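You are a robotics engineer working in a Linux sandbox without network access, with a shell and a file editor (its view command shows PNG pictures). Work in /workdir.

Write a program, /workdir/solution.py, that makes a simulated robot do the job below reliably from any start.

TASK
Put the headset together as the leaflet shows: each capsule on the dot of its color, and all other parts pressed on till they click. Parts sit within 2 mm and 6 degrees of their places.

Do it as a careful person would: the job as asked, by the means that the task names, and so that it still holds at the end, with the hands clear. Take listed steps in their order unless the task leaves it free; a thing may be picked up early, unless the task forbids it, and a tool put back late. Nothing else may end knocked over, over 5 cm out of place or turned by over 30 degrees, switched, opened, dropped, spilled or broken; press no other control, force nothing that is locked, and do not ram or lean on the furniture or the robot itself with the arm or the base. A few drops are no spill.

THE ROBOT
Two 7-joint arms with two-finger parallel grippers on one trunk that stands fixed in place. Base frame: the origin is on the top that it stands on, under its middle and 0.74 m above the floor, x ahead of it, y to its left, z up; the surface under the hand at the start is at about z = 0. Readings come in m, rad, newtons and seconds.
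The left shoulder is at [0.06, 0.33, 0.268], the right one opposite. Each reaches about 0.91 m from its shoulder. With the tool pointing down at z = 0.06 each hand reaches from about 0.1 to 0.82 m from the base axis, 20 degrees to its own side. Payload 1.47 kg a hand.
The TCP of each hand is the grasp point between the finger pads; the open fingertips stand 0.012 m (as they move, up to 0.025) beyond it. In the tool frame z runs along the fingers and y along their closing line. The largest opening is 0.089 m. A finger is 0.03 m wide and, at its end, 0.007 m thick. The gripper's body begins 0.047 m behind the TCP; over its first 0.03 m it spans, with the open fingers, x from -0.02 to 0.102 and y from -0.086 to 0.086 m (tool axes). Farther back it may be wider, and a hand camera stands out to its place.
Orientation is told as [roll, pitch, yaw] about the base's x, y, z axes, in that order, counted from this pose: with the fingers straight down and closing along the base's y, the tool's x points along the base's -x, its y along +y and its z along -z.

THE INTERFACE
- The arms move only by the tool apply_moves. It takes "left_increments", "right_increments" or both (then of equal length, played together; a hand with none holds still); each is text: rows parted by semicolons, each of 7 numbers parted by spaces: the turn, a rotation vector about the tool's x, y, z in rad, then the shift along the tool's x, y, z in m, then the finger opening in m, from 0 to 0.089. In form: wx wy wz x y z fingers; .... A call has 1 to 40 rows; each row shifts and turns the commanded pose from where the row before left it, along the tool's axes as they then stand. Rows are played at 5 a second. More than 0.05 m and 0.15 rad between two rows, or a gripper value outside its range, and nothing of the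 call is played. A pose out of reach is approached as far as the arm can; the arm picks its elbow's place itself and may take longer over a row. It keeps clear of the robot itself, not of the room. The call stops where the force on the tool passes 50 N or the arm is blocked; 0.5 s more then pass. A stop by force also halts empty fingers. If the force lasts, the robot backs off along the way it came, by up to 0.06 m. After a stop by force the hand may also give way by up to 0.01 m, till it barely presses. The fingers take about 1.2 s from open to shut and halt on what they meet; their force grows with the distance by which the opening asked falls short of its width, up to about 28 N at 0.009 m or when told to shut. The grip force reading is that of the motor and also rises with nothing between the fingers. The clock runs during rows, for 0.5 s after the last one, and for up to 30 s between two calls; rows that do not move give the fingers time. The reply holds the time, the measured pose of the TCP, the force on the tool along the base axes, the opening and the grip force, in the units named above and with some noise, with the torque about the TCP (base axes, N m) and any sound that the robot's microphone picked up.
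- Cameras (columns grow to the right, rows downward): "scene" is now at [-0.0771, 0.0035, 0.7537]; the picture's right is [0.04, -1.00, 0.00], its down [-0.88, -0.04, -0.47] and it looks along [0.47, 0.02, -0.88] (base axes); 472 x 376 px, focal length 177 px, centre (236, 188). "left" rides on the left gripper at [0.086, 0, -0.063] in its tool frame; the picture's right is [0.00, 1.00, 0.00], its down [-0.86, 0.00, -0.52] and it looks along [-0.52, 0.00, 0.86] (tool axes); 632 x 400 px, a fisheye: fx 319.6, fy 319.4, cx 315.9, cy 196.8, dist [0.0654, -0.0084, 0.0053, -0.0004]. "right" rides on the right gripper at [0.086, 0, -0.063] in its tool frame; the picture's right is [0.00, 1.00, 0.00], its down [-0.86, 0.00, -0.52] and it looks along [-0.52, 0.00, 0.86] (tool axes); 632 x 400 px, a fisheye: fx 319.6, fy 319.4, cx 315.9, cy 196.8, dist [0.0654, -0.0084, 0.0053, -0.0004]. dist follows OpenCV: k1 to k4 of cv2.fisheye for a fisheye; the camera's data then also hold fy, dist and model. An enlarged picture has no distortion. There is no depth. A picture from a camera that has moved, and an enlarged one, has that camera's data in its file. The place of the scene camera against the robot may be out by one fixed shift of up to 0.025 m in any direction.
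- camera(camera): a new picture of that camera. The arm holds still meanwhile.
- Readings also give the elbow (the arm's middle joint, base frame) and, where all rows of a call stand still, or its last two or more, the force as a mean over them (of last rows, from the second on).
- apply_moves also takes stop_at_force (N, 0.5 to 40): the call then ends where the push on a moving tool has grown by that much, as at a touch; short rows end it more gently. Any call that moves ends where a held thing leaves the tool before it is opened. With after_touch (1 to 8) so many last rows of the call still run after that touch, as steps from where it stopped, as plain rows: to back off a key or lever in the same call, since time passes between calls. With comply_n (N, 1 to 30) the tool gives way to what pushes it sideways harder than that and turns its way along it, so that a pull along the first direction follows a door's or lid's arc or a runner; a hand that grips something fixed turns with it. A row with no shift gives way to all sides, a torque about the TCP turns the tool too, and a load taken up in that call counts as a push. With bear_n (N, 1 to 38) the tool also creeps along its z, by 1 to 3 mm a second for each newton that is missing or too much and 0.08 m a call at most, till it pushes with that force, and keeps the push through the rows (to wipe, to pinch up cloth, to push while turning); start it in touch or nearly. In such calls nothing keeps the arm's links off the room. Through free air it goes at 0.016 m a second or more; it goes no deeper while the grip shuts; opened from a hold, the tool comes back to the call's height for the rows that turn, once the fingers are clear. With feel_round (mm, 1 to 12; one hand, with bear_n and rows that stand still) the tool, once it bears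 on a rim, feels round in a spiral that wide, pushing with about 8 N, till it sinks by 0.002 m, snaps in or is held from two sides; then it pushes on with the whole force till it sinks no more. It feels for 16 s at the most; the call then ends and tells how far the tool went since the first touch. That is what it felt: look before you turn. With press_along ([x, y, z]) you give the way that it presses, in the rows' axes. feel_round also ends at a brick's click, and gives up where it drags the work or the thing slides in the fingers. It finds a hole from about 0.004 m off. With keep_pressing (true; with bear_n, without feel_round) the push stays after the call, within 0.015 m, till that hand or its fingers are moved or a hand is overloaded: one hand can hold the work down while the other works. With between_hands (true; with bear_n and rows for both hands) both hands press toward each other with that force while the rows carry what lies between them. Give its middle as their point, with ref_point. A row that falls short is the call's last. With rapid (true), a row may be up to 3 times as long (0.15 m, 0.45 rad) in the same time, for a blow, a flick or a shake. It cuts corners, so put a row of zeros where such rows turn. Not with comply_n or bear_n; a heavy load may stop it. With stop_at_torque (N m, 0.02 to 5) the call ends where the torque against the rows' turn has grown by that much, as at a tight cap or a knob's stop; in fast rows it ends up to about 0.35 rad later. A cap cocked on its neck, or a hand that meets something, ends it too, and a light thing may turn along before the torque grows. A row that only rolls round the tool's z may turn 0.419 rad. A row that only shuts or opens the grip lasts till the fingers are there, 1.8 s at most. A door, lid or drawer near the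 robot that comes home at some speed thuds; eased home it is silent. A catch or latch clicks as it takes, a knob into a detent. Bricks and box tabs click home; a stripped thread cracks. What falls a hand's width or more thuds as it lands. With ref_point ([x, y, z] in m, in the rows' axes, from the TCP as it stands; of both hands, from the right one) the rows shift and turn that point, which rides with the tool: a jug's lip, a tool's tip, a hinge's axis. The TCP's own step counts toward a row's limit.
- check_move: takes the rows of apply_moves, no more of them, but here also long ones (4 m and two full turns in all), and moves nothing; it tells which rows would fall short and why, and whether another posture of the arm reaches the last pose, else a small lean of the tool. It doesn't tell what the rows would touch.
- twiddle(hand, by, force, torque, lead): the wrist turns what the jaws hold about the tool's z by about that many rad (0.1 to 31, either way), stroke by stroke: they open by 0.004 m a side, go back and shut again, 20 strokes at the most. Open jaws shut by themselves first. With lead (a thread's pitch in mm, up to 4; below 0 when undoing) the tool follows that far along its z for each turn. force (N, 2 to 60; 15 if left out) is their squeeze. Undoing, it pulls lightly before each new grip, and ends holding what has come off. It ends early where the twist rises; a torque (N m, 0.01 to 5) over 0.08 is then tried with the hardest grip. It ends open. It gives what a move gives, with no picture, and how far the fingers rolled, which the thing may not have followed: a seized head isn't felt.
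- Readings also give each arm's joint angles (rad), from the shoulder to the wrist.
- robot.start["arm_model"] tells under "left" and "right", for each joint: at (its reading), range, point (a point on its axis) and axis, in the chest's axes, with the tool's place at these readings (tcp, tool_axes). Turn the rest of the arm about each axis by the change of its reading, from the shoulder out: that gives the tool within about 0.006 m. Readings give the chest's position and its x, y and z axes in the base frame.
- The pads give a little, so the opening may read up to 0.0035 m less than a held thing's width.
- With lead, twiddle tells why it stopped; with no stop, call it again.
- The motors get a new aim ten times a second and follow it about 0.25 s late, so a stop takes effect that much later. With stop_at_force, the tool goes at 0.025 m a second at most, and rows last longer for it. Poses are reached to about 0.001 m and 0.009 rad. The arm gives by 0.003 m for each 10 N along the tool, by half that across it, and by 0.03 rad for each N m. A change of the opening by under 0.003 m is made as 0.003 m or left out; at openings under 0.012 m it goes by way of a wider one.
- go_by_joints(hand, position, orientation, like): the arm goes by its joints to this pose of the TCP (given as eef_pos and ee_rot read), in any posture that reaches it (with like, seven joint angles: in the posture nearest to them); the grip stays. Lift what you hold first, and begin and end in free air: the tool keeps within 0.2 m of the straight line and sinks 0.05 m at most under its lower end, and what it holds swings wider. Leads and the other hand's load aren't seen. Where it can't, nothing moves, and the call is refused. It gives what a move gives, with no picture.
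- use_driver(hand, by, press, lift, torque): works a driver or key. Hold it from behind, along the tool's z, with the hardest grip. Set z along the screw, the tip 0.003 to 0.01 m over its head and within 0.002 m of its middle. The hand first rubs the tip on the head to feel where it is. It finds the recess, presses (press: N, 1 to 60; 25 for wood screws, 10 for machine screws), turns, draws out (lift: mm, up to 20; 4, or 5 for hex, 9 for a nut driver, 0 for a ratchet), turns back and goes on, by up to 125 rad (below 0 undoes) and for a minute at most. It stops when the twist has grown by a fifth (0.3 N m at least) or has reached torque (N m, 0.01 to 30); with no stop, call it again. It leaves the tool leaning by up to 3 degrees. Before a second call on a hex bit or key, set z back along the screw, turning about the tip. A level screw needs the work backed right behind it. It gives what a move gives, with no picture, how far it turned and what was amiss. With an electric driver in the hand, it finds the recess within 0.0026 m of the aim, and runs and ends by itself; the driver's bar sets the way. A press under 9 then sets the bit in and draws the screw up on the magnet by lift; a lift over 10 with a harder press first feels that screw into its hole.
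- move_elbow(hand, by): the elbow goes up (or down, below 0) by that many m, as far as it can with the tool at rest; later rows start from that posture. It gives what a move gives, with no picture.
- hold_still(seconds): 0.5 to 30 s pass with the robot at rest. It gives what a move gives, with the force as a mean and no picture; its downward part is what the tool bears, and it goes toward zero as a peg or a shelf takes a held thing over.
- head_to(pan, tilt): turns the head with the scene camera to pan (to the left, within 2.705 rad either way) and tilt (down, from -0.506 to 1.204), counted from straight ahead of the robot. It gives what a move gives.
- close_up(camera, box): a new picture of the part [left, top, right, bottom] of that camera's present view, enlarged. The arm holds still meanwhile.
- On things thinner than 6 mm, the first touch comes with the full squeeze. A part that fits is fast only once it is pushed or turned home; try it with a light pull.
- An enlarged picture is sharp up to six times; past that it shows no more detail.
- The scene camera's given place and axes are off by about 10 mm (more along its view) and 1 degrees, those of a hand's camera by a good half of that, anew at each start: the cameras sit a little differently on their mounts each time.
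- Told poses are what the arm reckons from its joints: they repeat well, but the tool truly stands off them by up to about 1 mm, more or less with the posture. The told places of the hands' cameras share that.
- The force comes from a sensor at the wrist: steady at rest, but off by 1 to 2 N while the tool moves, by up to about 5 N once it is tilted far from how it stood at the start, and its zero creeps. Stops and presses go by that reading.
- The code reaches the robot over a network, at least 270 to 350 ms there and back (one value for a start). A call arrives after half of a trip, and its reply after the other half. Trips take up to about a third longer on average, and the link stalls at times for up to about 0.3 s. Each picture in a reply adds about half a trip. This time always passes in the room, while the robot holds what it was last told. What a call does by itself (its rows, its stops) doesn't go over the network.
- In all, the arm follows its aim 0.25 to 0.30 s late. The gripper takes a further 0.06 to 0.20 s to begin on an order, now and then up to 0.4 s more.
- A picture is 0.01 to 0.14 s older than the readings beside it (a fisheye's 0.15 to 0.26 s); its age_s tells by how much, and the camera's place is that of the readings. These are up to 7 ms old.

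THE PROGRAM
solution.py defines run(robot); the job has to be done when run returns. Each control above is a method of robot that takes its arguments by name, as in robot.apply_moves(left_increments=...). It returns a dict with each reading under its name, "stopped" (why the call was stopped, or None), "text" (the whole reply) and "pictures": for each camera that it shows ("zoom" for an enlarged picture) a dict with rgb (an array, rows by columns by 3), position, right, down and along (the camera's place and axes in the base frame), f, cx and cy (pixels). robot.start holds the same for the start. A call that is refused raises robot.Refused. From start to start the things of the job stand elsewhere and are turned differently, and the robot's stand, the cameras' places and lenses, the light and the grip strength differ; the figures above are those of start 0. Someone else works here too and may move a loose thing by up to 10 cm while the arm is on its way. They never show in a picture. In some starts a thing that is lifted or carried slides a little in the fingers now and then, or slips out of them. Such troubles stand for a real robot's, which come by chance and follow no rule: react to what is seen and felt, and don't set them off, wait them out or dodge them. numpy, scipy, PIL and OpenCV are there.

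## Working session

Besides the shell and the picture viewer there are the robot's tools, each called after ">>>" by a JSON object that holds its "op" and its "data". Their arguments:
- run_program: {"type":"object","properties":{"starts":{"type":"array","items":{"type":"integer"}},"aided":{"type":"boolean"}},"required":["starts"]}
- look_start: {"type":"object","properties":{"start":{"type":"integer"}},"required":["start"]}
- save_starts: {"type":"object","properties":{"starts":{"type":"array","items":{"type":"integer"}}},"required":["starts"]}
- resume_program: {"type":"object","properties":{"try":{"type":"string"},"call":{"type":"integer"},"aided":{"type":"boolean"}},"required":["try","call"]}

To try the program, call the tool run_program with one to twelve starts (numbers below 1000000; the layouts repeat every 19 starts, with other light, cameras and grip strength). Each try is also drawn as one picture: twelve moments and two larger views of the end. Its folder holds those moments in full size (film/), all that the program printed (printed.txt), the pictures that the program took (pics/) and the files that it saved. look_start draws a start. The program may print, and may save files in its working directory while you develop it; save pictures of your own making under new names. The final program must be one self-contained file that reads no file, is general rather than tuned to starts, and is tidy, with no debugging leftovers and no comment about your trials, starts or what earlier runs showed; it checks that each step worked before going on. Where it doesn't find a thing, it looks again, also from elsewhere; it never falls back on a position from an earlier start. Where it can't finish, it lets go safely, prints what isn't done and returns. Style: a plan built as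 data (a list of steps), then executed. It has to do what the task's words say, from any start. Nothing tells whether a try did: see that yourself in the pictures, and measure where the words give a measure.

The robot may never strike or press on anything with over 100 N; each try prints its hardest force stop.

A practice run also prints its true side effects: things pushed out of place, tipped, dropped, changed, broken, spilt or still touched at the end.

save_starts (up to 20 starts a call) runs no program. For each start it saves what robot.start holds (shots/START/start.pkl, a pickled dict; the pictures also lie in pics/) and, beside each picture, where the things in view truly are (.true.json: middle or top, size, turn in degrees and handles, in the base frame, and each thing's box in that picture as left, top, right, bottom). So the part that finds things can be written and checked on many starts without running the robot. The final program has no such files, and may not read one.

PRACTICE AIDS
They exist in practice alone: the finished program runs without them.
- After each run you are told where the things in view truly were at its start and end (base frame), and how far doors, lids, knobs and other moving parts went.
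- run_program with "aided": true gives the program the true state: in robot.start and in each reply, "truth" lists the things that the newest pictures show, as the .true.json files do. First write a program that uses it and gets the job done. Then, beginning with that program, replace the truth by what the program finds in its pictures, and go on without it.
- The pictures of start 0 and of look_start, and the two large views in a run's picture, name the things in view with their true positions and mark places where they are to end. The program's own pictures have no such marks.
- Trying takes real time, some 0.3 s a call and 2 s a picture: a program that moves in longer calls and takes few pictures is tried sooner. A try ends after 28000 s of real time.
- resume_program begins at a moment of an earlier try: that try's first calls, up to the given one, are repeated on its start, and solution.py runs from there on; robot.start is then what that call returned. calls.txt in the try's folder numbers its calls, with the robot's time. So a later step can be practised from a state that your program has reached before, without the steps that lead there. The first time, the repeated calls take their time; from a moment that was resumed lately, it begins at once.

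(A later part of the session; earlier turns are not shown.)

```bash
cd /workdir; cat src/s1_geom.py src/s2_fit.py
```

```text
import contextlib
import itertools
import math
from collections import namedtuple

import cv2
import numpy as np
from scipy.optimize import least_squares
from scipy.spatial.transform import Rotation

# ----------------------------------------------------------------------------
# Geometry (millimetres and radians throughout)
# ----------------------------------------------------------------------------

UP = np.array([0.0, 0.0, 1.0])


def unit(v):
    return v / (np.linalg.norm(v, axis=-1, keepdims=True) + 1e-12)


def wrap(angle):
    return (angle + np.pi) % (2 * np.pi) - np.pi


def turn(rotvec):
    return Rotation.from_rotvec(rotvec).as_matrix()


def radial(angles):
    return np.stack([np.cos(angles), np.sin(angles), np.zeros_like(angles)], -1)


def thinned(rows, most):
    """At most so many of the rows, evenly picked from the first to the last."""
    return rows[np.linspace(0, len(rows) - 1, min(most, len(rows))).round().astype(int)]


def circle(radius, height, count=16):
    return radial(np.arange(count) * 2 * np.pi / count) * radius + UP * height


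def rectangle(x, y, half_x, half_y):
    return [(x - half_x, y - half_y), (x + half_x, y - half_y),
            (x + half_x, y + half_y), (x - half_x, y + half_y)]


def rounded(half_width, bottom, top, radius):
    """The outline of a rectangle whose two lower corners are rounded."""
    arc = radial(np.radians([0, 45, 90]))[:, :2] * radius
    corner = [half_width - radius, -bottom - radius] + arc
    return np.vstack([corner * [-1, -1], corner[::-1] * [1, -1],
                      [(half_width, top), (-half_width, top)]])


def strip(line, half_width):
    """The outline of a band of even width along a polyline."""
    line = np.array(line, float)
    side = unit(np.gradient(line, axis=0))[:, ::-1] * [-half_width, half_width]
    return np.vstack([line - side, (line + side)[::-1]])


def in_polygon(polygon, x, y):
    inside = np.zeros(len(x), bool)
    for (x0, y0), (x1, y1) in zip(polygon, np.roll(polygon, -1, 0)):
        if y0 != y1:
            inside ^= ((y0 > y) != (y1 > y)) & (x < x0 + (y - y0) * (x1 - x0) / (y1 - y0))
    return inside


def segment_gap(points, a, b):
    """How far the points are from the stretch between a and b."""
    share = np.clip((points - a) @ (b - a) / ((b - a) @ (b - a) + 1e-9), 0, 1)
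    return np.linalg.norm(points - a - np.multiply.outer(share, b - a), axis=-1)


def post_gap(points, posts):
    """How far each point is from the nearest upright post (x, y, radius, top)."""
    gap = np.full(points.shape[:-1], np.inf)
    x, y, z = np.moveaxis(points, -1, 0)
    for post_x, post_y, radius, top in posts:
        gap = np.minimum(gap, np.maximum(np.hypot(x - post_x, y - post_y) - radius, z - top))
    return gap


class Pose:
    """A rigid placement: calling it maps points from its own axes outward."""

    def __init__(self, p=(0, 0, 0), R=None):
        self.p = np.array(p, float)
        self.R = np.eye(3) if R is None else R

    @staticmethod
    def level(p, yaw=0.0):
        return Pose(p, turn(UP * yaw))

    @staticmethod
    def leaning(p, yaw, lean):
        return Pose(p, turn(UP * yaw) @ turn([0, lean, 0]))

    def __call__(self, points):
        return np.asarray(points, float) @ self.R.T + self.p

    def __mul__(self, other):
        return Pose(self(other.p), self.R @ other.R)

    def inverse(self):
        return Pose(-self.p @ self.R, self.R.T)

    def shifted(self, by):
        return Pose(self.p + by, self.R)

    def nudged(self, step, axes=None):
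        """Shifted by step[:3] and turned in place by step[3:], both given in `axes`."""
        axes = np.eye(3) if axes is None else axes
        return Pose(self.p + axes @ step[:3], turn(axes @ step[3:]) @ self.R)

    @property
    def yaw(self):
        return math.atan2(self.R[1, 0] - self.R[0, 1], self.R[0, 0] + self.R[1, 1])

    @property
    def tilt(self):
        return math.acos(np.clip(self.R[2, 2], -1, 1))


class Shape:
    """Solids, and sample points on the edges that they show in a picture.

    A row of `edges` holds: point, tangent, the normals of the two faces that
    meet there, and whether it is a crease (or else shows only as an outline).
    """

    def __init__(self):
        self.edges = np.zeros((0, 13))
        self.solids = []

    def _add(self, points, tangent, normal_a, normal_b, crease):
        columns = [np.broadcast_to(unit(np.asarray(v, float)), points.shape)
                   for v in (tangent, normal_a, normal_b)]
        flag = np.full((len(points), 1), float(crease))
        self.edges = np.vstack([self.edges, np.hstack([points, *columns, flag])])
        return self

    def line(self, a, b, normal_a=UP, normal_b=UP, crease=True, gap=1.5):
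        a, b = np.array(a, float), np.array(b, float)
        count = max(1, round(np.linalg.norm(b - a) / gap))
        share = (np.arange(count)[:, None] + 0.5) / count
        return self._add(a + share * (b - a), b - a, normal_a, normal_b, crease)

    def ring(self, r, z, at=(0, 0), count=72, face_a=(0, 1), face_b=(0, 1), crease=True):
        out = radial((np.arange(count) + 0.5) * 2 * np.pi / count)
        return self._add(out * r + [*at, z], np.cross(UP, out), out * face_a[0] + UP * face_a[1],
                         out * face_b[0] + UP * face_b[1], crease)

    def lathe(self, profile, at=(0, 0), smooth=(), count=72):
        """A turned solid from its counter-clockwise (radius, height) profile."""
        profile = np.array(profile, float)
        run = np.roll(profile, -1, 0) - profile
        face = unit(run[:, ::-1] * [1, -1])
        angles = np.arange(count) * 2 * np.pi / count
        for i, (r, z) in enumerate(profile):
            if r > 0:
                self.ring(r, z, at, count, face[i - 1], face[i], i not in smooth)
            if abs(run[i, 1]) > 2 and r + run[i, 0] > 0:
                levels = max(2, round(abs(run[i, 1]) / 1.5))
                facets = [radial(angles + s * np.pi / count) * face[i, 0] + UP * face[i, 1]
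                          for s in (-1, 1)]
                for share in (np.arange(levels) + 0.5) / levels:
                    side_r, side_z = profile[i] + share * run[i]
                    self._add(radial(angles) * side_r + [*at, side_z],
                              radial(angles) * run[i, 0] + UP * run[i, 1], *facets, False)
        self.solids.append((profile, np.array(at, float), None))
        return self

    def prism(self, outline, bottom, top, gap=1.5, bevel=0.0, crease=True):
        """An upright solid from its counter-clockwise outline, bevelled at the top and bottom."""
        corners = np.c_[outline, np.zeros(len(outline))]
        face = unit(np.cross(np.roll(corners, -1, 0) - corners, UP))
        before = np.roll(face, 1, 0)
        bend = (face * before).sum(1)
        inset = bevel * (face + before) / (1 + bend[:, None])
        for height, way in ((top, UP), (bottom, -UP)):
            rims = [(corners + UP * height - way * bevel, face, face * bool(bevel) + way)]
            rims += [(corners - inset + UP * height, face + way, face * 0 + way)] * bool(bevel)
            for rim, *normals in rims:
                for edge in zip(rim, np.roll(rim, -1, 0), *normals):
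                    self.line(*edge, crease, gap)
        for corner, *normals, cosine in zip(corners, before, face, bend):
            self.line(corner + UP * (bottom + bevel), corner + UP * (top - bevel), *normals,
                      crease and cosine < 0.6, gap)
        self.solids.append(((corners - inset / 2)[:, :2], None, (bottom + bevel / 2, top - bevel / 2)))
        return self

    def join(self, other, at=(0, 0, 0), edges=True):
        """Takes in another shape, shifted; without its edges it only hides things."""
        at = np.array(at, float)
        if edges:
            self.edges = np.vstack([self.edges, other.edges + np.r_[at, np.zeros(10)]])
        for polygon, axis, span in other.solids:
            if span is None:
                self.solids.append((polygon + [0, at[2]], axis + at[:2], None))
            else:
                self.solids.append((polygon + at[:2], None, np.add(span, at[2])))
        return self

    def contains(self, points):
        inside = np.zeros(points.shape[:-1], bool)
        x, y, z = np.moveaxis(points, -1, 0)
        for polygon, axis, span in self.solids:
            if span is None:
                a, b, near = np.hypot(x - axis[0], y - axis[1]) + 1e-6, z, True
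            else:
                a, b, near = x, y, (z > span[0]) & (z < span[1])
            low, high = polygon.min(0), polygon.max(0)
            near = near & (a > low[0]) & (a < high[0]) & (b > low[1]) & (b < high[1])
            if near.any():
                inside[near] |= in_polygon(polygon, a[near], b[near])
        return inside

    def hides(self, points, eye, steps):
        """Whether it lies so many steps from each point on its line to the eye."""
        rays = points[:, None] + unit(eye - points)[:, None] * steps[..., None]
        return self.contains(rays).any(1)

    def around(self, centre, radius):
        """The part near `centre`, which becomes its origin."""
        shape = Shape().join(self, -np.array(centre, float))
        shape.edges = shape.edges[np.hypot(*shape.edges[:, :2].T) < radius]
        return shape

    def seen_from(self, eye, most=2000):
        """The points and tangents of the edges that show from `eye`."""
        e = self.edges
        sight = eye - e[:, :3]
        front_a, front_b = (sight * e[:, 6:9]).sum(1) > 0, (sight * e[:, 9:12]).sum(1) > 0
        e = thinned(e[(front_a ^ front_b) | (front_a & (e[:, 12] > 0))], most)
        lifted = e[:, :3] + 0.15 * unit(e[:, 6:9] + e[:, 9:12])
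        e = e[~self.hides(lifted, eye, np.r_[0, np.geomspace(0.4, 60, 28)])]
        return e[:, :3], e[:, 3:6]
# ----------------------------------------------------------------------------
# Pictures, and fitting a shape's edges to them
# ----------------------------------------------------------------------------

def told_place(picture):
    axes = np.column_stack([picture["right"], picture["down"], picture["along"]])
    return Pose(np.array(picture["position"]) * 1000, Rotation.from_matrix(axes).as_matrix())


def straightened(picture, f=230, size=(800, 520)):
    """A fisheye picture as a pinhole camera would have taken it."""
    def matrix(focal, cx, cy):
        return np.array([[focal, 0, cx], [0, focal, cy], [0, 0, 1.0]])
    cx, cy = size[0] / 2, size[1] / 2
    maps = cv2.fisheye.initUndistortRectifyMap(
        matrix(picture["f"], picture["cx"], picture["cy"]), np.array(picture["dist"]),
        np.eye(3), matrix(f, cx, cy), size, cv2.CV_32FC1)
    rgb = cv2.remap(picture["rgb"], *maps, cv2.INTER_LINEAR)
    return dict(picture, rgb=rgb, f=f, cx=cx, cy=cy)


def doubled(directions):
    """Unit directions at twice their angle, so that opposite ones come out alike."""
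    x, y = directions.T.astype(np.float32)
    return np.c_[x * x - y * y, 2 * x * y]


def sample(image, pixels):
    return cv2.remap(image, pixels.astype(np.float32), None, cv2.INTER_CUBIC,
                     borderMode=cv2.BORDER_REPLICATE)


def in_sight(eye, spots, gap, height):
    """Whether the lines from spots on the table to the eye stay clear of solids so high."""
    shares = np.linspace(0, min(1, height / eye[2]), 4 if height < 50 else 10)
    return np.all([gap(spots + share * (eye - spots)) > 3 for share in shares], axis=0)


class View:
    """An undistorted picture, the camera's place, and the placed shapes that block its sight."""

    def __init__(self, picture, place, blockers=()):
        self.place, self.blockers = place, list(blockers)
        self.f, self.centre = picture["f"], np.array([picture["cx"], picture["cy"]])
        self.image = cv2.GaussianBlur(picture["rgb"].astype(np.float32), (0, 0), 1.0)
        self.size = np.array(self.image.shape[1::-1])
        gradient = sum(way * cv2.Sobel(self.image, cv2.CV_32F, dx, 1 - dx) / 8
                       for way, dx in ((1, 1), (1j, 0)))
        power = (abs(gradient) ** 2).sum(2)
        level = cv2.GaussianBlur(self.image.mean(2), (0, 0), 3) + 10
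        self.grain = math.sqrt(np.percentile(power, 35))
        # The edge direction as a doubled angle, with a length that saturates with contrast.
        field = (gradient ** 2).sum(2) / (power + (0.012 * level) ** 2 + (2 * self.grain) ** 2)
        self._fields = {0: np.dstack([field.real, field.imag]).astype(np.float32)}

    def project(self, points):
        q = (points - self.place.p) @ self.place.R
        return q[..., :2] / np.maximum(q[..., 2:], 1) * self.f + self.centre

    def within(self, pixels, margin=3):
        return ((pixels > margin) & (pixels < self.size - 1 - margin)).all(-1)

    def scale(self, point):
        """Pixels per millimetre at a point."""
        return self.f / np.linalg.norm(point - self.place.p)

    def field(self, blur):
        level = max(0, round(2 * math.log2(max(blur, 1e-3))))
        if level not in self._fields:
            self._fields[level] = cv2.GaussianBlur(self._fields[0], (0, 0), 2 ** (level / 2))
        return self._fields[level]

    def colour(self, points):
        pixels = np.clip(self.project(points).round().astype(int), 0, self.size - 1)
        return np.median(self.image[pixels[:, 1], pixels[:, 0]], axis=0)

    def on_table(self, pixels):
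        """The points of the table's plane that the pixels show."""
        flat = (pixels - self.centre) / self.f
        rays = np.concatenate([flat, np.ones_like(flat[..., :1])], -1) @ self.place.R.T
        return self.place.p + rays * self.place.p[2] / np.maximum(-rays[..., 2:], 1e-3)

    def blank(self, gap, height):
        """Drops the edges wherever the line of sight meets a solid that `gap` tells of."""
        pixels = np.dstack(np.meshgrid(*(np.arange(2, n, 4) for n in self.size)))
        free = in_sight(self.place.p, self.on_table(pixels), gap, height).astype(np.float32)
        self._fields = {0: self._fields[0] * cv2.resize(free, tuple(self.size.tolist()))[..., None]}

    def unblocked(self, points):
        free = np.ones(len(points), bool)
        for blocker, place in self.blockers:
            local, eye = place.inverse()(points), place.inverse()(self.place.p)
            beyond = np.linalg.norm(local - eye, axis=1) - np.linalg.norm(eye)
            free &= ~blocker.hides(local, eye, np.maximum(beyond[:, None] + np.arange(-90, 90, 2.5), 0))
        return free

    def outline(self, shape, pose, most=2000):
        """The shape's edges that nothing known hides: points and tangents, in its own axes."""
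        points, tangents = shape.seen_from(pose.inverse()(self.place.p), most)
        free = self.unblocked(pose(points))
        return points[free], tangents[free]

    def trace(self, points, tangents, pose):
        """Edge points in the picture, with the edges' unit normals."""
        pixels = self.project(pose(points))
        along = unit(self.project(pose(points + 0.1 * tangents)) - pixels)
        return pixels, along[:, ::-1] * [-1, 1]

    def agreement(self, points, tangents, pose, shifts, blur):
        """How well the picture's edges follow an outline, at each shift of its pose."""
        if len(points) < 12:
            return np.zeros(len(shifts))
        _, normals = self.trace(points, tangents, pose)
        q = ((pose(points) - self.place.p) @ self.place.R).astype(np.float32)
        q = q + (shifts @ self.place.R).astype(np.float32)[:, None]
        pixels = q[..., :2] * (self.f / np.maximum(q[..., 2:], 1)) + self.centre.astype(np.float32)
        field = self.field(blur * self.scale(pose.p))
        values = np.concatenate([cv2.remap(field, pixels[i:i + 30000], None, cv2.INTER_LINEAR)
                                 for i in range(0, len(shifts), 30000)])
        return values.reshape(len(shifts), -1) @ doubled(normals).ravel() / len(points)

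    def nearest_edges(self, pixels, normals, reach):
        """How far along each normal the likeliest edge lies, and how clear it is (0 to 1)."""
        offsets = np.arange(-reach - 1, reach + 1.01, 0.5)
        across = pixels[:, None] + normals[:, None] * offsets[:, None]
        profile = sum(sample(self.image, across + t * normals[:, None, ::-1] * [1, -1])
                      for t in (-2, 0, 2)) / 3
        slope = np.linalg.norm(profile[:, 2:] - profile[:, :-2], axis=2)
        before, at, after = slope[:, :-2], slope[:, 1:-1], slope[:, 2:]
        clear = (sample(self.field(0), across[:, 2:-2]) * doubled(normals)[:, None]).sum(2)
        clear = np.clip(clear, 0, 1) * ((at > before) & (at >= after))
        offsets = offsets[2:-2]
        best = (np.arange(len(pixels)), (clear * np.exp(-2 * (offsets / reach) ** 2)).argmax(1))
        bend = np.minimum((before - 2 * at + after)[best], -1e-6)
        between = np.clip(0.25 * (before - after)[best] / bend, -0.5, 0.5)
        return offsets[best[1]] + between, clear[best]

    def misses(self, shape, pose, axes, reach):
        """For each edge point in view: how the six pose values move it, its miss, its clarity."""
        points, tangents = self.outline(shape, pose)
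        pixels, normals = self.trace(points, tangents, pose)
        inside = self.within(pixels)
        if not inside.any():
            return np.zeros((0, 8))
        points, pixels, normals = points[inside], pixels[inside], normals[inside]
        slopes = [((self.project(pose.nudged(1e-4 * e, axes)(points)) - pixels) * normals).sum(1)
                  / 1e-4 for e in np.eye(6)]
        return np.column_stack([*slopes, *self.nearest_edges(pixels, normals, reach)])


Fit = namedtuple("Fit", "pose quality count")


class Match:
    """Finds the one pose of shapes that are each seen in a view of their own.

    Shifts and turns are counted in `axes`; by `lever` a turn is weighed against a shift.
    """

    def __init__(self, *sights, lever=20.0, axes=np.eye(3)):
        self.sights, self.lever, self.axes = sights, lever, axes

    def scores(self, pose, shifts, blur):
        """The likeliest of the shifts, and how well the pictures agree with each."""
        outlines = [(view, *view.outline(shape, pose, 300)) for view, shape in self.sights]
        for most in (48, 300)[len(shifts) < 600:]:
            scores = sum(view.agreement(thinned(points, most), thinned(tangents, most), pose,
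                                        shifts, blur) for view, points, tangents in outlines)
            best = np.argsort(-scores)[:600]
            shifts, scores = shifts[best], scores[best]
        return shifts, scores

    def search(self, pose, spans, step, keep=1):
        """The best poses on a grid of +-spans about `pose` (three shifts, three turns)."""
        pitches = [step] * 3 + [step / self.lever] * 3
        ticks = [np.arange(-round(span / pitch), round(span / pitch) + 1) * pitch
                 for span, pitch in zip(spans, pitches)]
        grid = np.array(list(itertools.product(*ticks[:3]))) @ self.axes.T
        found = []
        for rotvec in itertools.product(*ticks[3:]):
            turned = pose.nudged(np.r_[0, 0, 0, rotvec], self.axes)
            shifts, scores = self.scores(turned, grid, 0.55 * step)
            for _ in range(keep):
                best = scores.argmax()
                found.append((scores[best], turned.shifted(shifts[best])))
                scores[np.linalg.norm(shifts - shifts[best], axis=1) < 2.5 * step] = -1
        return [pose for _, pose in sorted(found, key=lambda item: -item[0])[:keep]]

    def refine(self, pose, freedom, reaches=(8, 5, 3, 2.5)):
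        """Draws the pose onto the pictures' edges; `freedom` says how far each of the six may go.

        The quality is the share of the edges in view that the pictures bear out.
        """
        freedom = np.maximum(freedom, 1e-6)
        total = np.zeros(6)
        for reach in reaches:
            rows = np.vstack([view.misses(shape, pose, self.axes, reach)
                              for view, shape in self.sights])
            if len(rows) < 12:
                return Fit(pose, 0.0, 0)
            slopes, offsets, clear = rows[:, :6], rows[:, 6], rows[:, 7]
            step = np.zeros(6)
            for _ in range(6):
                weight = clear / (1 + ((offsets - slopes @ step) / (0.35 * reach)) ** 2) ** 2 / 4
                step = np.linalg.solve(
                    slopes.T @ (slopes * weight[:, None]) + np.diag(freedom ** -2),
                    slopes.T @ (weight * offsets) - total / freedom ** 2)
            pose, total = pose.nudged(step, self.axes), total + step
        miss = offsets - slopes @ step
        return Fit(pose, float(np.mean(clear * np.exp(-0.5 * (miss / 0.9) ** 2))), len(rows))

    def locate(self, guess, spans, freedom, step=2.0, tries=3):
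        """Searches about a guess, from coarse to fine, and returns the best fit."""
        fits = []
        loose = np.array(spans) > 0
        for pose in self.search(guess, spans, step, tries):
            fine = step
            while fine * max(view.scale(pose.p) for view, _ in self.sights) > 5:
                fine /= 2
                pose, = self.search(pose, loose * np.repeat([3 * fine, 2 * fine / self.lever], 3), fine)
            fits.append(self.refine(pose, freedom))
        return max(fits, key=lambda fit: fit.quality * min(fit.count, 200))
```

```bash
cd /workdir; cat src/s3_parts.py src/s4_hand.py
```

```text
# ----------------------------------------------------------------------------
# The headset. The frame's origin lies between its cups, y runs toward the band;
# a loose part's origin is the middle of its underside (for the boom, of its block).
# ----------------------------------------------------------------------------

CUPS = [(-50, 0), (50, 0)]
PEG = (-84, -27.1)
PIN = (52, -73.7)
BOOM_ARM = [(-0.3, -6), (1.1, -22.45), (6.3, -38.5), (16.5, -53.25), (32.45, -65.9), (46, -71.3)]

CAPSULE_SHAPE = (Shape().lathe([(0, 0), (14, 0), (14, 15.9), (13, 16.9), (0, 16.9)])
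                 .ring(10.5, 17.05).ring(4.1, 17.05, count=36))
GRILLE_SHAPE = Shape().lathe([(0, 0), (23.5, 0), (23.5, 15.1), (22, 16.6), (0, 16.6)])
CUSHION_SHAPE = Shape().lathe(
    [(24, 0), (27, 0), (27.93, 4.44), (28.69, 8.82), (28.13, 12.48), (27.16, 15.06), (25.2, 16.6),
     (22, 17), (19, 16.6), (16.53, 15.33), (15.36, 12.44), (15.75, 8.29), (24, 8.29)],
    smooth=range(2, 11))
FOAM_SHAPE = Shape().lathe([(0, 0), (9.5, 0), (10.45, 13.75), (9.55, 17.5), (8.45, 20.55),
                            (6.85, 22.3), (4.5, 23.4), (0, 23.4)], smooth=range(2, 7))
BOOM_SHAPE = (Shape().prism(rectangle(0, 0, 8, 8), 0, 12.9, 0.9, 0.6, crease=False)
              .prism(strip(BOOM_ARM, 2.9), 0, 8.8)
              .lathe([(0, 0), (8.5, 0), (8.5, 8.9), (7.5, 9.9), (4.45, 9.9), (4.45, 22.85),
                      (3.45, 23.85), (0, 23.85)], PIN, count=36))


def on_band(first, last, count, radius=73.6):
    """Points along the band between two angles (degrees)."""
    return radial(np.radians(np.linspace(first, last, count)))[:, :2] * radius + [0, 87.7]


def frame_shape():
    shape = Shape().prism(strip(on_band(6.5, 173.5, 15), 2.5), 0.3, 17.9, 2.5, 0.4, crease=False)
    shape.prism(strip(on_band(54, 126, 7, 68.2), 3), 0.5, 18.1, 2.5)
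    shape.prism([(-72.35, -4.9), (-89.55, -19.95), (-92.35, -23.55), (-93, -28.55), (-90.9, -33.1),
                 (-86.7, -35.8), (-81.45, -35.8), (-58.85, -20.9)], 0.6, 2, 1.1)
    shape.prism(rectangle(*PEG, 3.8, 2.4), 1, 9.4, 0.7, 0.5)
    for cup in CUPS:
        shape.lathe([(0, 0.4), (25.45, 0.4), (25.45, 8.3), (20, 8.9), (20, 12.7), (18.8, 13.9),
                     (15.45, 13.9), (14.45, 12.9), (14.45, 5.1), (0, 5.1)], cup)
        shape.ring(11, 5.15, cup)
        shape.prism(rectangle(cup[0], 29.7, 7.8, 9.7), -0.5, 8.2, bevel=0.9, crease=False)
    return shape


def posts_along(line, count, radius, top):
    line = np.array(line, float)
    at = np.linspace(0, len(line) - 1, count)
    xs, ys = (np.interp(at, np.arange(len(line)), values) for values in line.T)
    return [(x, y, radius, top) for x, y in zip(xs, ys)]


# Where to grip a thing: the middle of the pads (x, y, height of the fingertips), the hand's
# yaws, the thing's width there, and the opening to ask for.
Hold = namedtuple("Hold", "at yaws width squeeze")
# How a part goes on: the height of its underside when it is home, how far above that it may come
# to rest unpressed, the height from which it is lowered straight, from where the fingertips press it,
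# with which forces in turn, and the point between the pads about which it droops.
Mounting = namedtuple("Mounting", "home play lead press forces pivot", defaults=[(0, 0, 0)])
# `patch` lies where the thing has its colour; `posts` fill the room that it takes up.
# `lever` is about half its length, or 0 if it is round.
# A part is mounted in its first hold; the others serve to shift it.
Kind = namedtuple("Kind", "name shape colour patch posts lever holds mounting")

ACROSS = np.array([-np.pi / 2, np.pi / 2])
FIRM = (24, 32, 38)


def round_holds(height, width, squeeze):
    return [Hold((0, 0, tips), [0], width, squeeze) for tips in (height, 2)]


def capsule(colour):
    return Kind(f"{colour} capsule", CAPSULE_SHAPE, colour, circle(12.2, 16.9), [(0, 0, 14, 17)], 0,
                round_holds(10, 28, 16), Mounting(5.1, 4, 12, Hold((0, 0, 21), [0], 20, 20), ()))


BLUE_CAPSULE, RED_CAPSULE = capsule("blue"), capsule("red")
GRILLE = Kind("grille", GRILLE_SHAPE, "grey", circle(19, 16.6), [(0, 0, 23.5, 16.6)], 0,
              round_holds(6, 47, 35), Mounting(9.0, 3.3, 9, Hold((0, 0, 21), [0], 20, 20), FIRM))
CUSHION = Kind("cushion", CUSHION_SHAPE, "black", circle(22, 17), [(0, 0, 28.7, 17)], 0,
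               round_holds(5, 57.4, 54.5), Mounting(19.0, 3.3, 10, Hold((0, 0, 21), [0], 36, 36), FIRM))
FOAM = Kind("foam", FOAM_SHAPE, "orange", circle(4, 23.4), [(0, 0, 10.5, 23.4)], 0,
            round_holds(4, 20.9, 19.5), Mounting(12.8, 6, 17, Hold((0, 0, 28), [0], 0, 0), (9, 16, 24)))
BOOM = Kind("boom", BOOM_SHAPE, None, None,
            [(0, 0, 9.5, 12.4), (*PIN, 8.5, 10), (*PIN, 4.5, 24), *posts_along(BOOM_ARM, 16, 3.3, 8.7)], 45,
            [Hold((0, -17, 2), ACROSS, 15.8, 0), Hold((0, 0, 2), ACROSS, 15.8, 0),
             Hold((*PIN, 2), np.radians([-42, -22, -2, 138, 158, 178]), 17, 0)],
            Mounting(2.8, 3.6, 10, Hold((0, -8, 17), ACROSS, 0, 0), FIRM, (0, -4.5, 7.8)))
BAND_HOLDS = [Hold((*on_band(angle, angle, 1, radius)[0], 3), np.radians(angle) + ACROSS, width, 0)
              for angle, radius, width in ((90, 70.3, 12.5), (28, 72.8, 7), (152, 72.8, 7))]
FRAME = Kind("frame", frame_shape(), None, None,
             [(*PEG, 4.5, 10), (*PEG, 9, 3), (-73, -17, 11, 3),
              *posts_along(on_band(-45, 225, 19), 48, 4, 18), *posts_along(on_band(54, 126, 7, 68), 12, 4, 18),
              *((x, y, radius, 14) for x, _ in CUPS for y, radius in ((0, 25.5), (30, 12)))],
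             80, [BAND_HOLDS[0], *BAND_HOLDS], None)


def colour_name(colour, table):
    """What a colour is called, judged against the table's colour close by."""
    red, green, blue = colour / table
    if max(red, green, blue) < 0.4 or min(red, green, blue) > 0.73 * max(red, green, blue):
        return "black" if green < 0.55 else "grey"
    if blue > red:
        return "blue"
    return "red" if green - blue < 0.21 * (red - blue) else "orange"


def footprint_gap(posts, others):
    """The gap on the table between two sets of posts."""
    apart = np.linalg.norm(posts[:, None, :2] - others[:, :2], axis=2)
    return (apart - posts[:, None, 2] - others[:, 2]).min(initial=1000)


class Thing:
    """A thing on the table. While it is not `found`, its pose is where it was last."""

    def __init__(self, kind, pose):
        self.kind, self.shape, self.own_posts = kind, kind.shape, np.array(kind.posts, float)
        self.pose, self.found, self.clicked, self.doubted = pose, False, False, False
        self.mistaken = []
        self.spins = [Pose.level((0, 0, 0), yaw)
                      for yaw in ([0] if kind.lever else np.arange(24) * np.pi / 12)]

    def posts(self, pose=None):
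        tops = (pose or self.pose)(self.own_posts[:, [0, 1, 3]])
        return np.c_[tops[:, :2], self.own_posts[:, 2], tops[:, 2]]

    def rim(self):
        """Points round its underside, in its own axes."""
        return np.vstack([circle(radius, 0, 6) + [x, y, 0] for x, y, radius, _ in self.own_posts])

    def match(self, view, at=(0, 0, 0), radius=250):
        return Match((view, self.shape.around(at, radius)), lever=min(self.kind.lever, radius) or 20)

    def measure(self, view, guess, reach, at=(0, 0), radius=250):
        """Fits it, or its part round `at`, within `reach` of a guess and on the guess's level."""
        centre, turns = Pose([*at[:2], 0]), self.kind.lever > 0 and radius > 40
        fit = self.match(view, centre.p, radius).locate(
            guess * centre, [reach, reach, 0, 0, 0, turns * reach / 80], [3, 3, 0, 0, 0, turns * 0.04],
            step=min(2, reach / 2), tries=1 + 2 * (reach > 5))
        return fit._replace(pose=fit.pose * centre.inverse())

    def has_its_colour(self, view, pose):
        return self.kind.colour is None or self.kind.colour == colour_name(
            view.colour(pose(self.kind.patch)), view.colour(circle(45, 0) + pose.p * [1, 1, 0]))


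class Frame(Thing):
    """The frame, and the parts that have been put on it in the steps of the plan."""

    def __init__(self, pose):
        super().__init__(FRAME, pose)
        self.seats = {"peg": PEG, "pin": np.add(PEG, PIN)}
        self.parts = {}

    def seat(self, step):
        return Pose([*self.seats[step.seat], step.kind.mounting.home])

    def note(self, step, part):
        """Notes that the step's part is on its seat now, or with None that it is not."""
        self.parts = {done: on for done, on in {**self.parts, step: part}.items() if on}
        self.shape = Shape().join(FRAME.shape)
        for done, on in self.parts.items():
            self.shape.join(on.shape, self.seat(done).p, edges=on.clicked)
        self.own_posts = np.vstack([FRAME.posts, *(on.posts(self.seat(done))
                                                   for done, on in self.parts.items())])

    def has_its_colour(self, view, pose):
        """Reads the dots in the cups, as long as they are bare."""
        if self.parts:
            return True
        dots = np.array([view.colour(pose(circle(5, 5.1) + [*cup, 0])) for cup in CUPS])
        blueness = (dots[:, 2] - dots[:, 0]) / (dots[:, 2] + dots[:, 0] + 1)
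        if np.ptp(blueness) > 0.4:
            self.seats.update({"blue dot": CUPS[blueness.argmax()], "red dot": CUPS[blueness.argmin()]})
        return np.ptp(blueness) > 0.4


# ----------------------------------------------------------------------------
# A hand. Its pose is level when the fingers point down: z up, x away from its camera.
# ----------------------------------------------------------------------------

TOOL_AXES = np.diag([-1.0, 1.0, -1.0])
WIDEST = 89.0
WIDE_BOX, FINGER_BOX = [126, 0, 506, 380], [156, 80, 476, 400]
SIDEWAYS = Pose(R=turn([np.pi / 2, 0, 0]))
# A finger's layers (pad, plate, rib, link): half width, height over the tip, corner radius, depths.
FINGER = [(14.57, 1.14, 2.59, 0, 1.93), (15.85, 0, 3.47, 1.93, 6.96), (7.85, 9.2, 3.36, 6.96, 13.9),
          (12, 41, 1, 7, 17), (12, 50, 1, 17, 23), (12, 55, 1, 23, 29), (12, 59, 1, 29, 70)]


class Setback(Exception):
    """Something did not go as planned."""


def fingertips(opening):
    """How far below the grasp point the fingertips are at this opening."""
    return float(np.interp(opening, [0, 16, 28, 47, 57, 70, 89],
                           [24.4, 25.4, 25.1, 23.3, 21.7, 18.8, 12.3]))


def fingers_shape(opening, margin=0.0):
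    """Both fingers, to be placed by SIDEWAYS; only the outline of their ends counts as edges."""
    shape, tip = Shape(), -fingertips(opening)
    for side, (half, bottom, radius, near, far) in itertools.product((-1, 1), FINGER):
        shape.prism(rounded(half + margin, tip + bottom - margin, tip + 75, radius),
                    *sorted(side * (opening / 2 + np.array([near - margin, far + margin]))), 1.0)
    shape.edges = shape.edges[shape.edges[:, 1] < tip + 28]
    shape.edges[:, 12] = 0
    return shape


def hand_points(opening):
    """Points that fill out the fingers, their links, the gripper's body and the wrist."""
    tip, half = -fingertips(opening), opening / 2
    blocks = [((-16, -8, 0, 8, 16), (half, half + 7), (tip + 1, tip + 10, tip + 36)),
              ((-8, 0, 8), (half + 14,), (tip + 9, tip + 36)),
              ((-16, 16), (half + 35,), (tip + 45,)),
              ((-102, -60, -20, 20), (0, 43, 86), (47, 77)),
              ((-110, -30, 55), (0, 65), (120, 200, 280))]
    points = np.array([p for block in blocks for p in itertools.product(*block)], float)
    return np.vstack([points, points * [1, -1, 1]])


class Hand:
    def __init__(self, robot, side):
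        self.robot, self.side, self.reply = robot, side, robot.start
        self.asked = self.opening
        self.lens = robot.start["pictures"][side]
        self.first_pose = self.pose
        self.camera = self.pose.inverse() * told_place(self.lens)
        model = robot.start["arm_model"][side]
        self.base = np.array([*model["point"][0][:2], 0]) * 1000
        self.wrist_sense = np.sign(model["axis"][6][2])
        self.clicks = 0
        self.load = self.grip = None

    def reading(self, name):
        return np.array(self.reply[f"{self.side}_{name}"], float)

    @property
    def pose(self):
        return Pose(self.reading("eef_pos") * 1000,
                    Rotation.from_euler("xyz", self.reading("ee_rot")).as_matrix())

    @property
    def opening(self):
        return float(self.reading("width")) * 1000

    def bearing(self, point):
        return math.atan2(point[1] - self.base[1], point[0] - self.base[0])

    def twist(self, pose):
        """How far the wrist is wound; at 0, its middle, the camera faces the arm's base."""
        return wrap(pose.yaw - self.bearing(pose.p) - np.pi)

    def reach(self, pose):
        """How far out from the arm's base the wrist stands."""
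        return math.hypot(*(pose(UP * 270) - self.base)[:2])

    def strain(self, pose):
        """How awkward a pose is for the arm: 0 at its easiest, infinite beyond its range."""
        reach, twist = self.reach(pose), self.twist(pose)
        if not 174 < reach < 780 or abs(twist) > 2.85:
            return np.inf
        return (max(0, 250 - reach) / 45) ** 2 + (max(0, reach - 520) / 120) ** 2 + (twist / 2.2) ** 2

    def elbow(self, pose):
        """About where the elbow stands, from the lengths of the upper arm and the forearm."""
        wrist = pose(UP * 270)
        out, up = self.reach(pose) - 76, wrist[2] - 268
        span = math.hypot(out, up)
        slope = math.atan2(up, out) + math.acos(np.clip((span ** 2 + 298 ** 2 - 351 ** 2)
                                                        / (2 * 298 * span), -1, 1))
        return self.base + 298 * math.cos(slope) * radial(self.bearing(wrist))

    def detour(self, pose):
        """How far the hand has to go, its turn included."""
        here = self.pose
        return np.linalg.norm(pose.p - here.p) + 150 * abs(self.twist(pose) - self.twist(here))

    def polar(self, bearing, radius, height, twist=0.0, lean=0.0):
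        return Pose.leaning(self.base + radius * radial(bearing) + UP * height,
                            bearing + np.pi + twist, lean)

    def arcs(self, start, goal):
        """Lists of poses by which to go: straight, or round the arm's base, far out or close in."""
        ends = np.array([(self.bearing(pose.p), self.twist(pose)) for pose in (start, goal)])
        bends = np.linspace(*ends, 3 + int(np.ptp(ends[:, 0]) / 0.5))[1:-1]
        return [[], *([self.polar(bearing, radius, 0, twist * share) for bearing, twist in bends]
                      for radius in (330, 250, 195) for share in (1, 0))]

    def route(self, goals, stride=40, swivel=0.135):
        """Row poses through the goals, turning the way that keeps the wrist within its range."""
        at, poses = self.pose, []
        joint = self.reading("joint angles")[6] * self.wrist_sense
        wound = joint + wrap(self.twist(at) - joint)
        for goal in goals:
            swing = wrap(self.bearing(goal.p) - self.bearing(at.p))
            spin = wrap(goal.yaw - at.yaw)
            if abs(wound + spin - swing) > max(np.pi, abs(wound) + 0.2):
                spin = self.twist(goal) - wound + swing
            wound += spin - swing
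            lean, new_lean = (Rotation.from_matrix(turn(-UP * pose.yaw) @ pose.R).as_rotvec()
                              for pose in (at, goal))
            count = math.ceil(max(1, np.linalg.norm(goal.p - at.p) / stride,
                                  math.hypot(spin, np.linalg.norm(new_lean - lean)) / swivel))
            for share in np.arange(1, count + 1) / count:
                poses.append(Pose(at.p + share * (goal.p - at.p), turn(UP * (at.yaw + share * spin))
                                  @ turn(lean + share * (new_lean - lean))))
            at = goal
        return poses

    def rows(self, poses, at, opening):
        rows = []
        for pose in poses:
            step = at.inverse() * pose
            numbers = [*TOOL_AXES @ Rotation.from_matrix(step.R).as_rotvec(),
                       *TOOL_AXES @ step.p / 1000, opening / 1000]
            rows.append(" ".join(f"{n:.6f}" for n in numbers))
            at = pose
        return {f"{self.side}_increments": "; ".join(rows)}

    def can_follow(self, goals):
        poses = self.route(goals, 150, 0.5)
        try:
            reply = self.robot.check_move(**self.rows(poses, self.pose, self.asked))
        except self.robot.Refused:
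            return False
        return "every row is in reach" in reply["text"]

    def play(self, poses, **options):
        """Plays the rows, and tells why they were stopped, if they were."""
        at = self.pose
        for i in range(0, len(poses), 40):
            self.reply = self.robot.apply_moves(**self.rows(poses[i:i + 40], at, self.asked), **options)
            self.clicks += any(word in str(self.reply.get("heard")) for word in ("snap", "click"))
            if self.load and "left the tool" in str(self.reply["stopped"]):
                self.lose_load()
            if self.reply["stopped"]:
                return self.reply["stopped"]
            at = poses[i:i + 40][-1]
        return None

    @property
    def load_pose(self):
        return self.pose * self.grip.place.inverse()

    def lose_load(self):
        thing, self.load = self.load, None
        thing.pose, thing.found = Pose.level(self.load_pose.p * [1, 1, 0]), False
        raise Setback(f"the {thing.kind.name} has left the fingers")

    def gets_to(self, goals, stride):
        """Moves through free air and comes to rest; tells whether that is at the last goal."""
        for _ in range(4):
            before = self.pose.p
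            stopped = self.play(self.route(goals, stride) + [goals[-1]] * 2)
            if not stopped and np.linalg.norm(self.pose.p - goals[-1].p) < 4:
                return True
            if "left the tool" not in str(stopped) and (stopped or np.allclose(self.pose.p, before, atol=2)):
                break
            goals = goals[self.leg(goals):]
        return False

    def move(self, *goals, stride=40):
        if not self.gets_to(goals, stride):
            raise Setback(f"the {self.side} hand fell short ({self.reply['stopped']})")

    def rise(self, by):
        """Goes straight up or, where the arm is folded too far for that, up and outward."""
        height, outward = self.pose.p[2] + by, radial(self.bearing(self.pose.p))
        if not any(self.gets_to([self.pose.shifted((height - self.pose.p[2]) * (UP + slant * outward))], 12)
                   for slant in (0, 0.5, 1, -0.5)):
            raise Setback(f"the {self.side} hand cannot rise")

    def leg(self, goals):
        """The goal that the hand is on its way to."""
        here = self.pose.p
        for i, (a, b) in enumerate(zip(goals, goals[1:])):
            if segment_gap(here, a.p, b.p) < 5:
                return i + 1
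        return 0

    def set_fingers(self, opening):
        self.asked = min(opening, WIDEST)
        for _ in range(3):
            if not self.play([self.pose]):
                return

    def sink(self, height, force, stride=1.5):
        """Goes slowly straight down to a height; tells whether a touch of this force came first."""
        for _ in range(3):
            goal = self.pose.shifted(UP * (height - self.pose.p[2]))
            stopped = self.play(self.route([goal], stride), stop_at_force=force)
            if "left the tool" not in str(stopped):
                break
        return bool(stopped)

    def line_up(self, goal):
        """Comes down to the goal and evens out what is left, in the arm's whole millimetres."""
        self.move(goal.shifted(UP * 15), goal, stride=10)
        for _ in range(2):
            miss = (goal.p - self.pose.p) * [1, 1, 0]
            if abs(miss).max() > 0.6:
                self.move(self.pose.shifted(np.round(miss) * (abs(miss) > 0.6)))

    def look(self, box=WIDE_BOX):
        zoom = self.robot.close_up(camera=self.side, box=box)["pictures"]["zoom"]
        fingers = fingers_shape(self.opening, 0.8), self.pose * SIDEWAYS
        return View(zoom, self.pose * self.camera, [fingers])

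    def calibrate(self):
        """Finds the camera's true place on the hand from the outline of the fingers."""
        fits = []
        for opening in (40, 52, 25):
            self.set_fingers(opening)
            self.set_fingers(opening)
            view = self.look(FINGER_BOX)
            view.place, view.blockers = self.camera, []
            match = Match((view, fingers_shape(self.opening)), axes=self.camera.R)
            fits.append(match.locate(SIDEWAYS, [20, 20, 28, 0, 0, 0],
                                     [10, 10, 15, 0.012, 0.012, 0.012], step=2.5))
            if fits[-1].quality > 0.7:
                break
        best = max(fits, key=lambda fit: fit.quality)
        if best.quality < 0.45:
            raise Setback(f"the {self.side} camera does not show its fingers")
        self.camera = SIDEWAYS * best.pose.inverse() * self.camera
```

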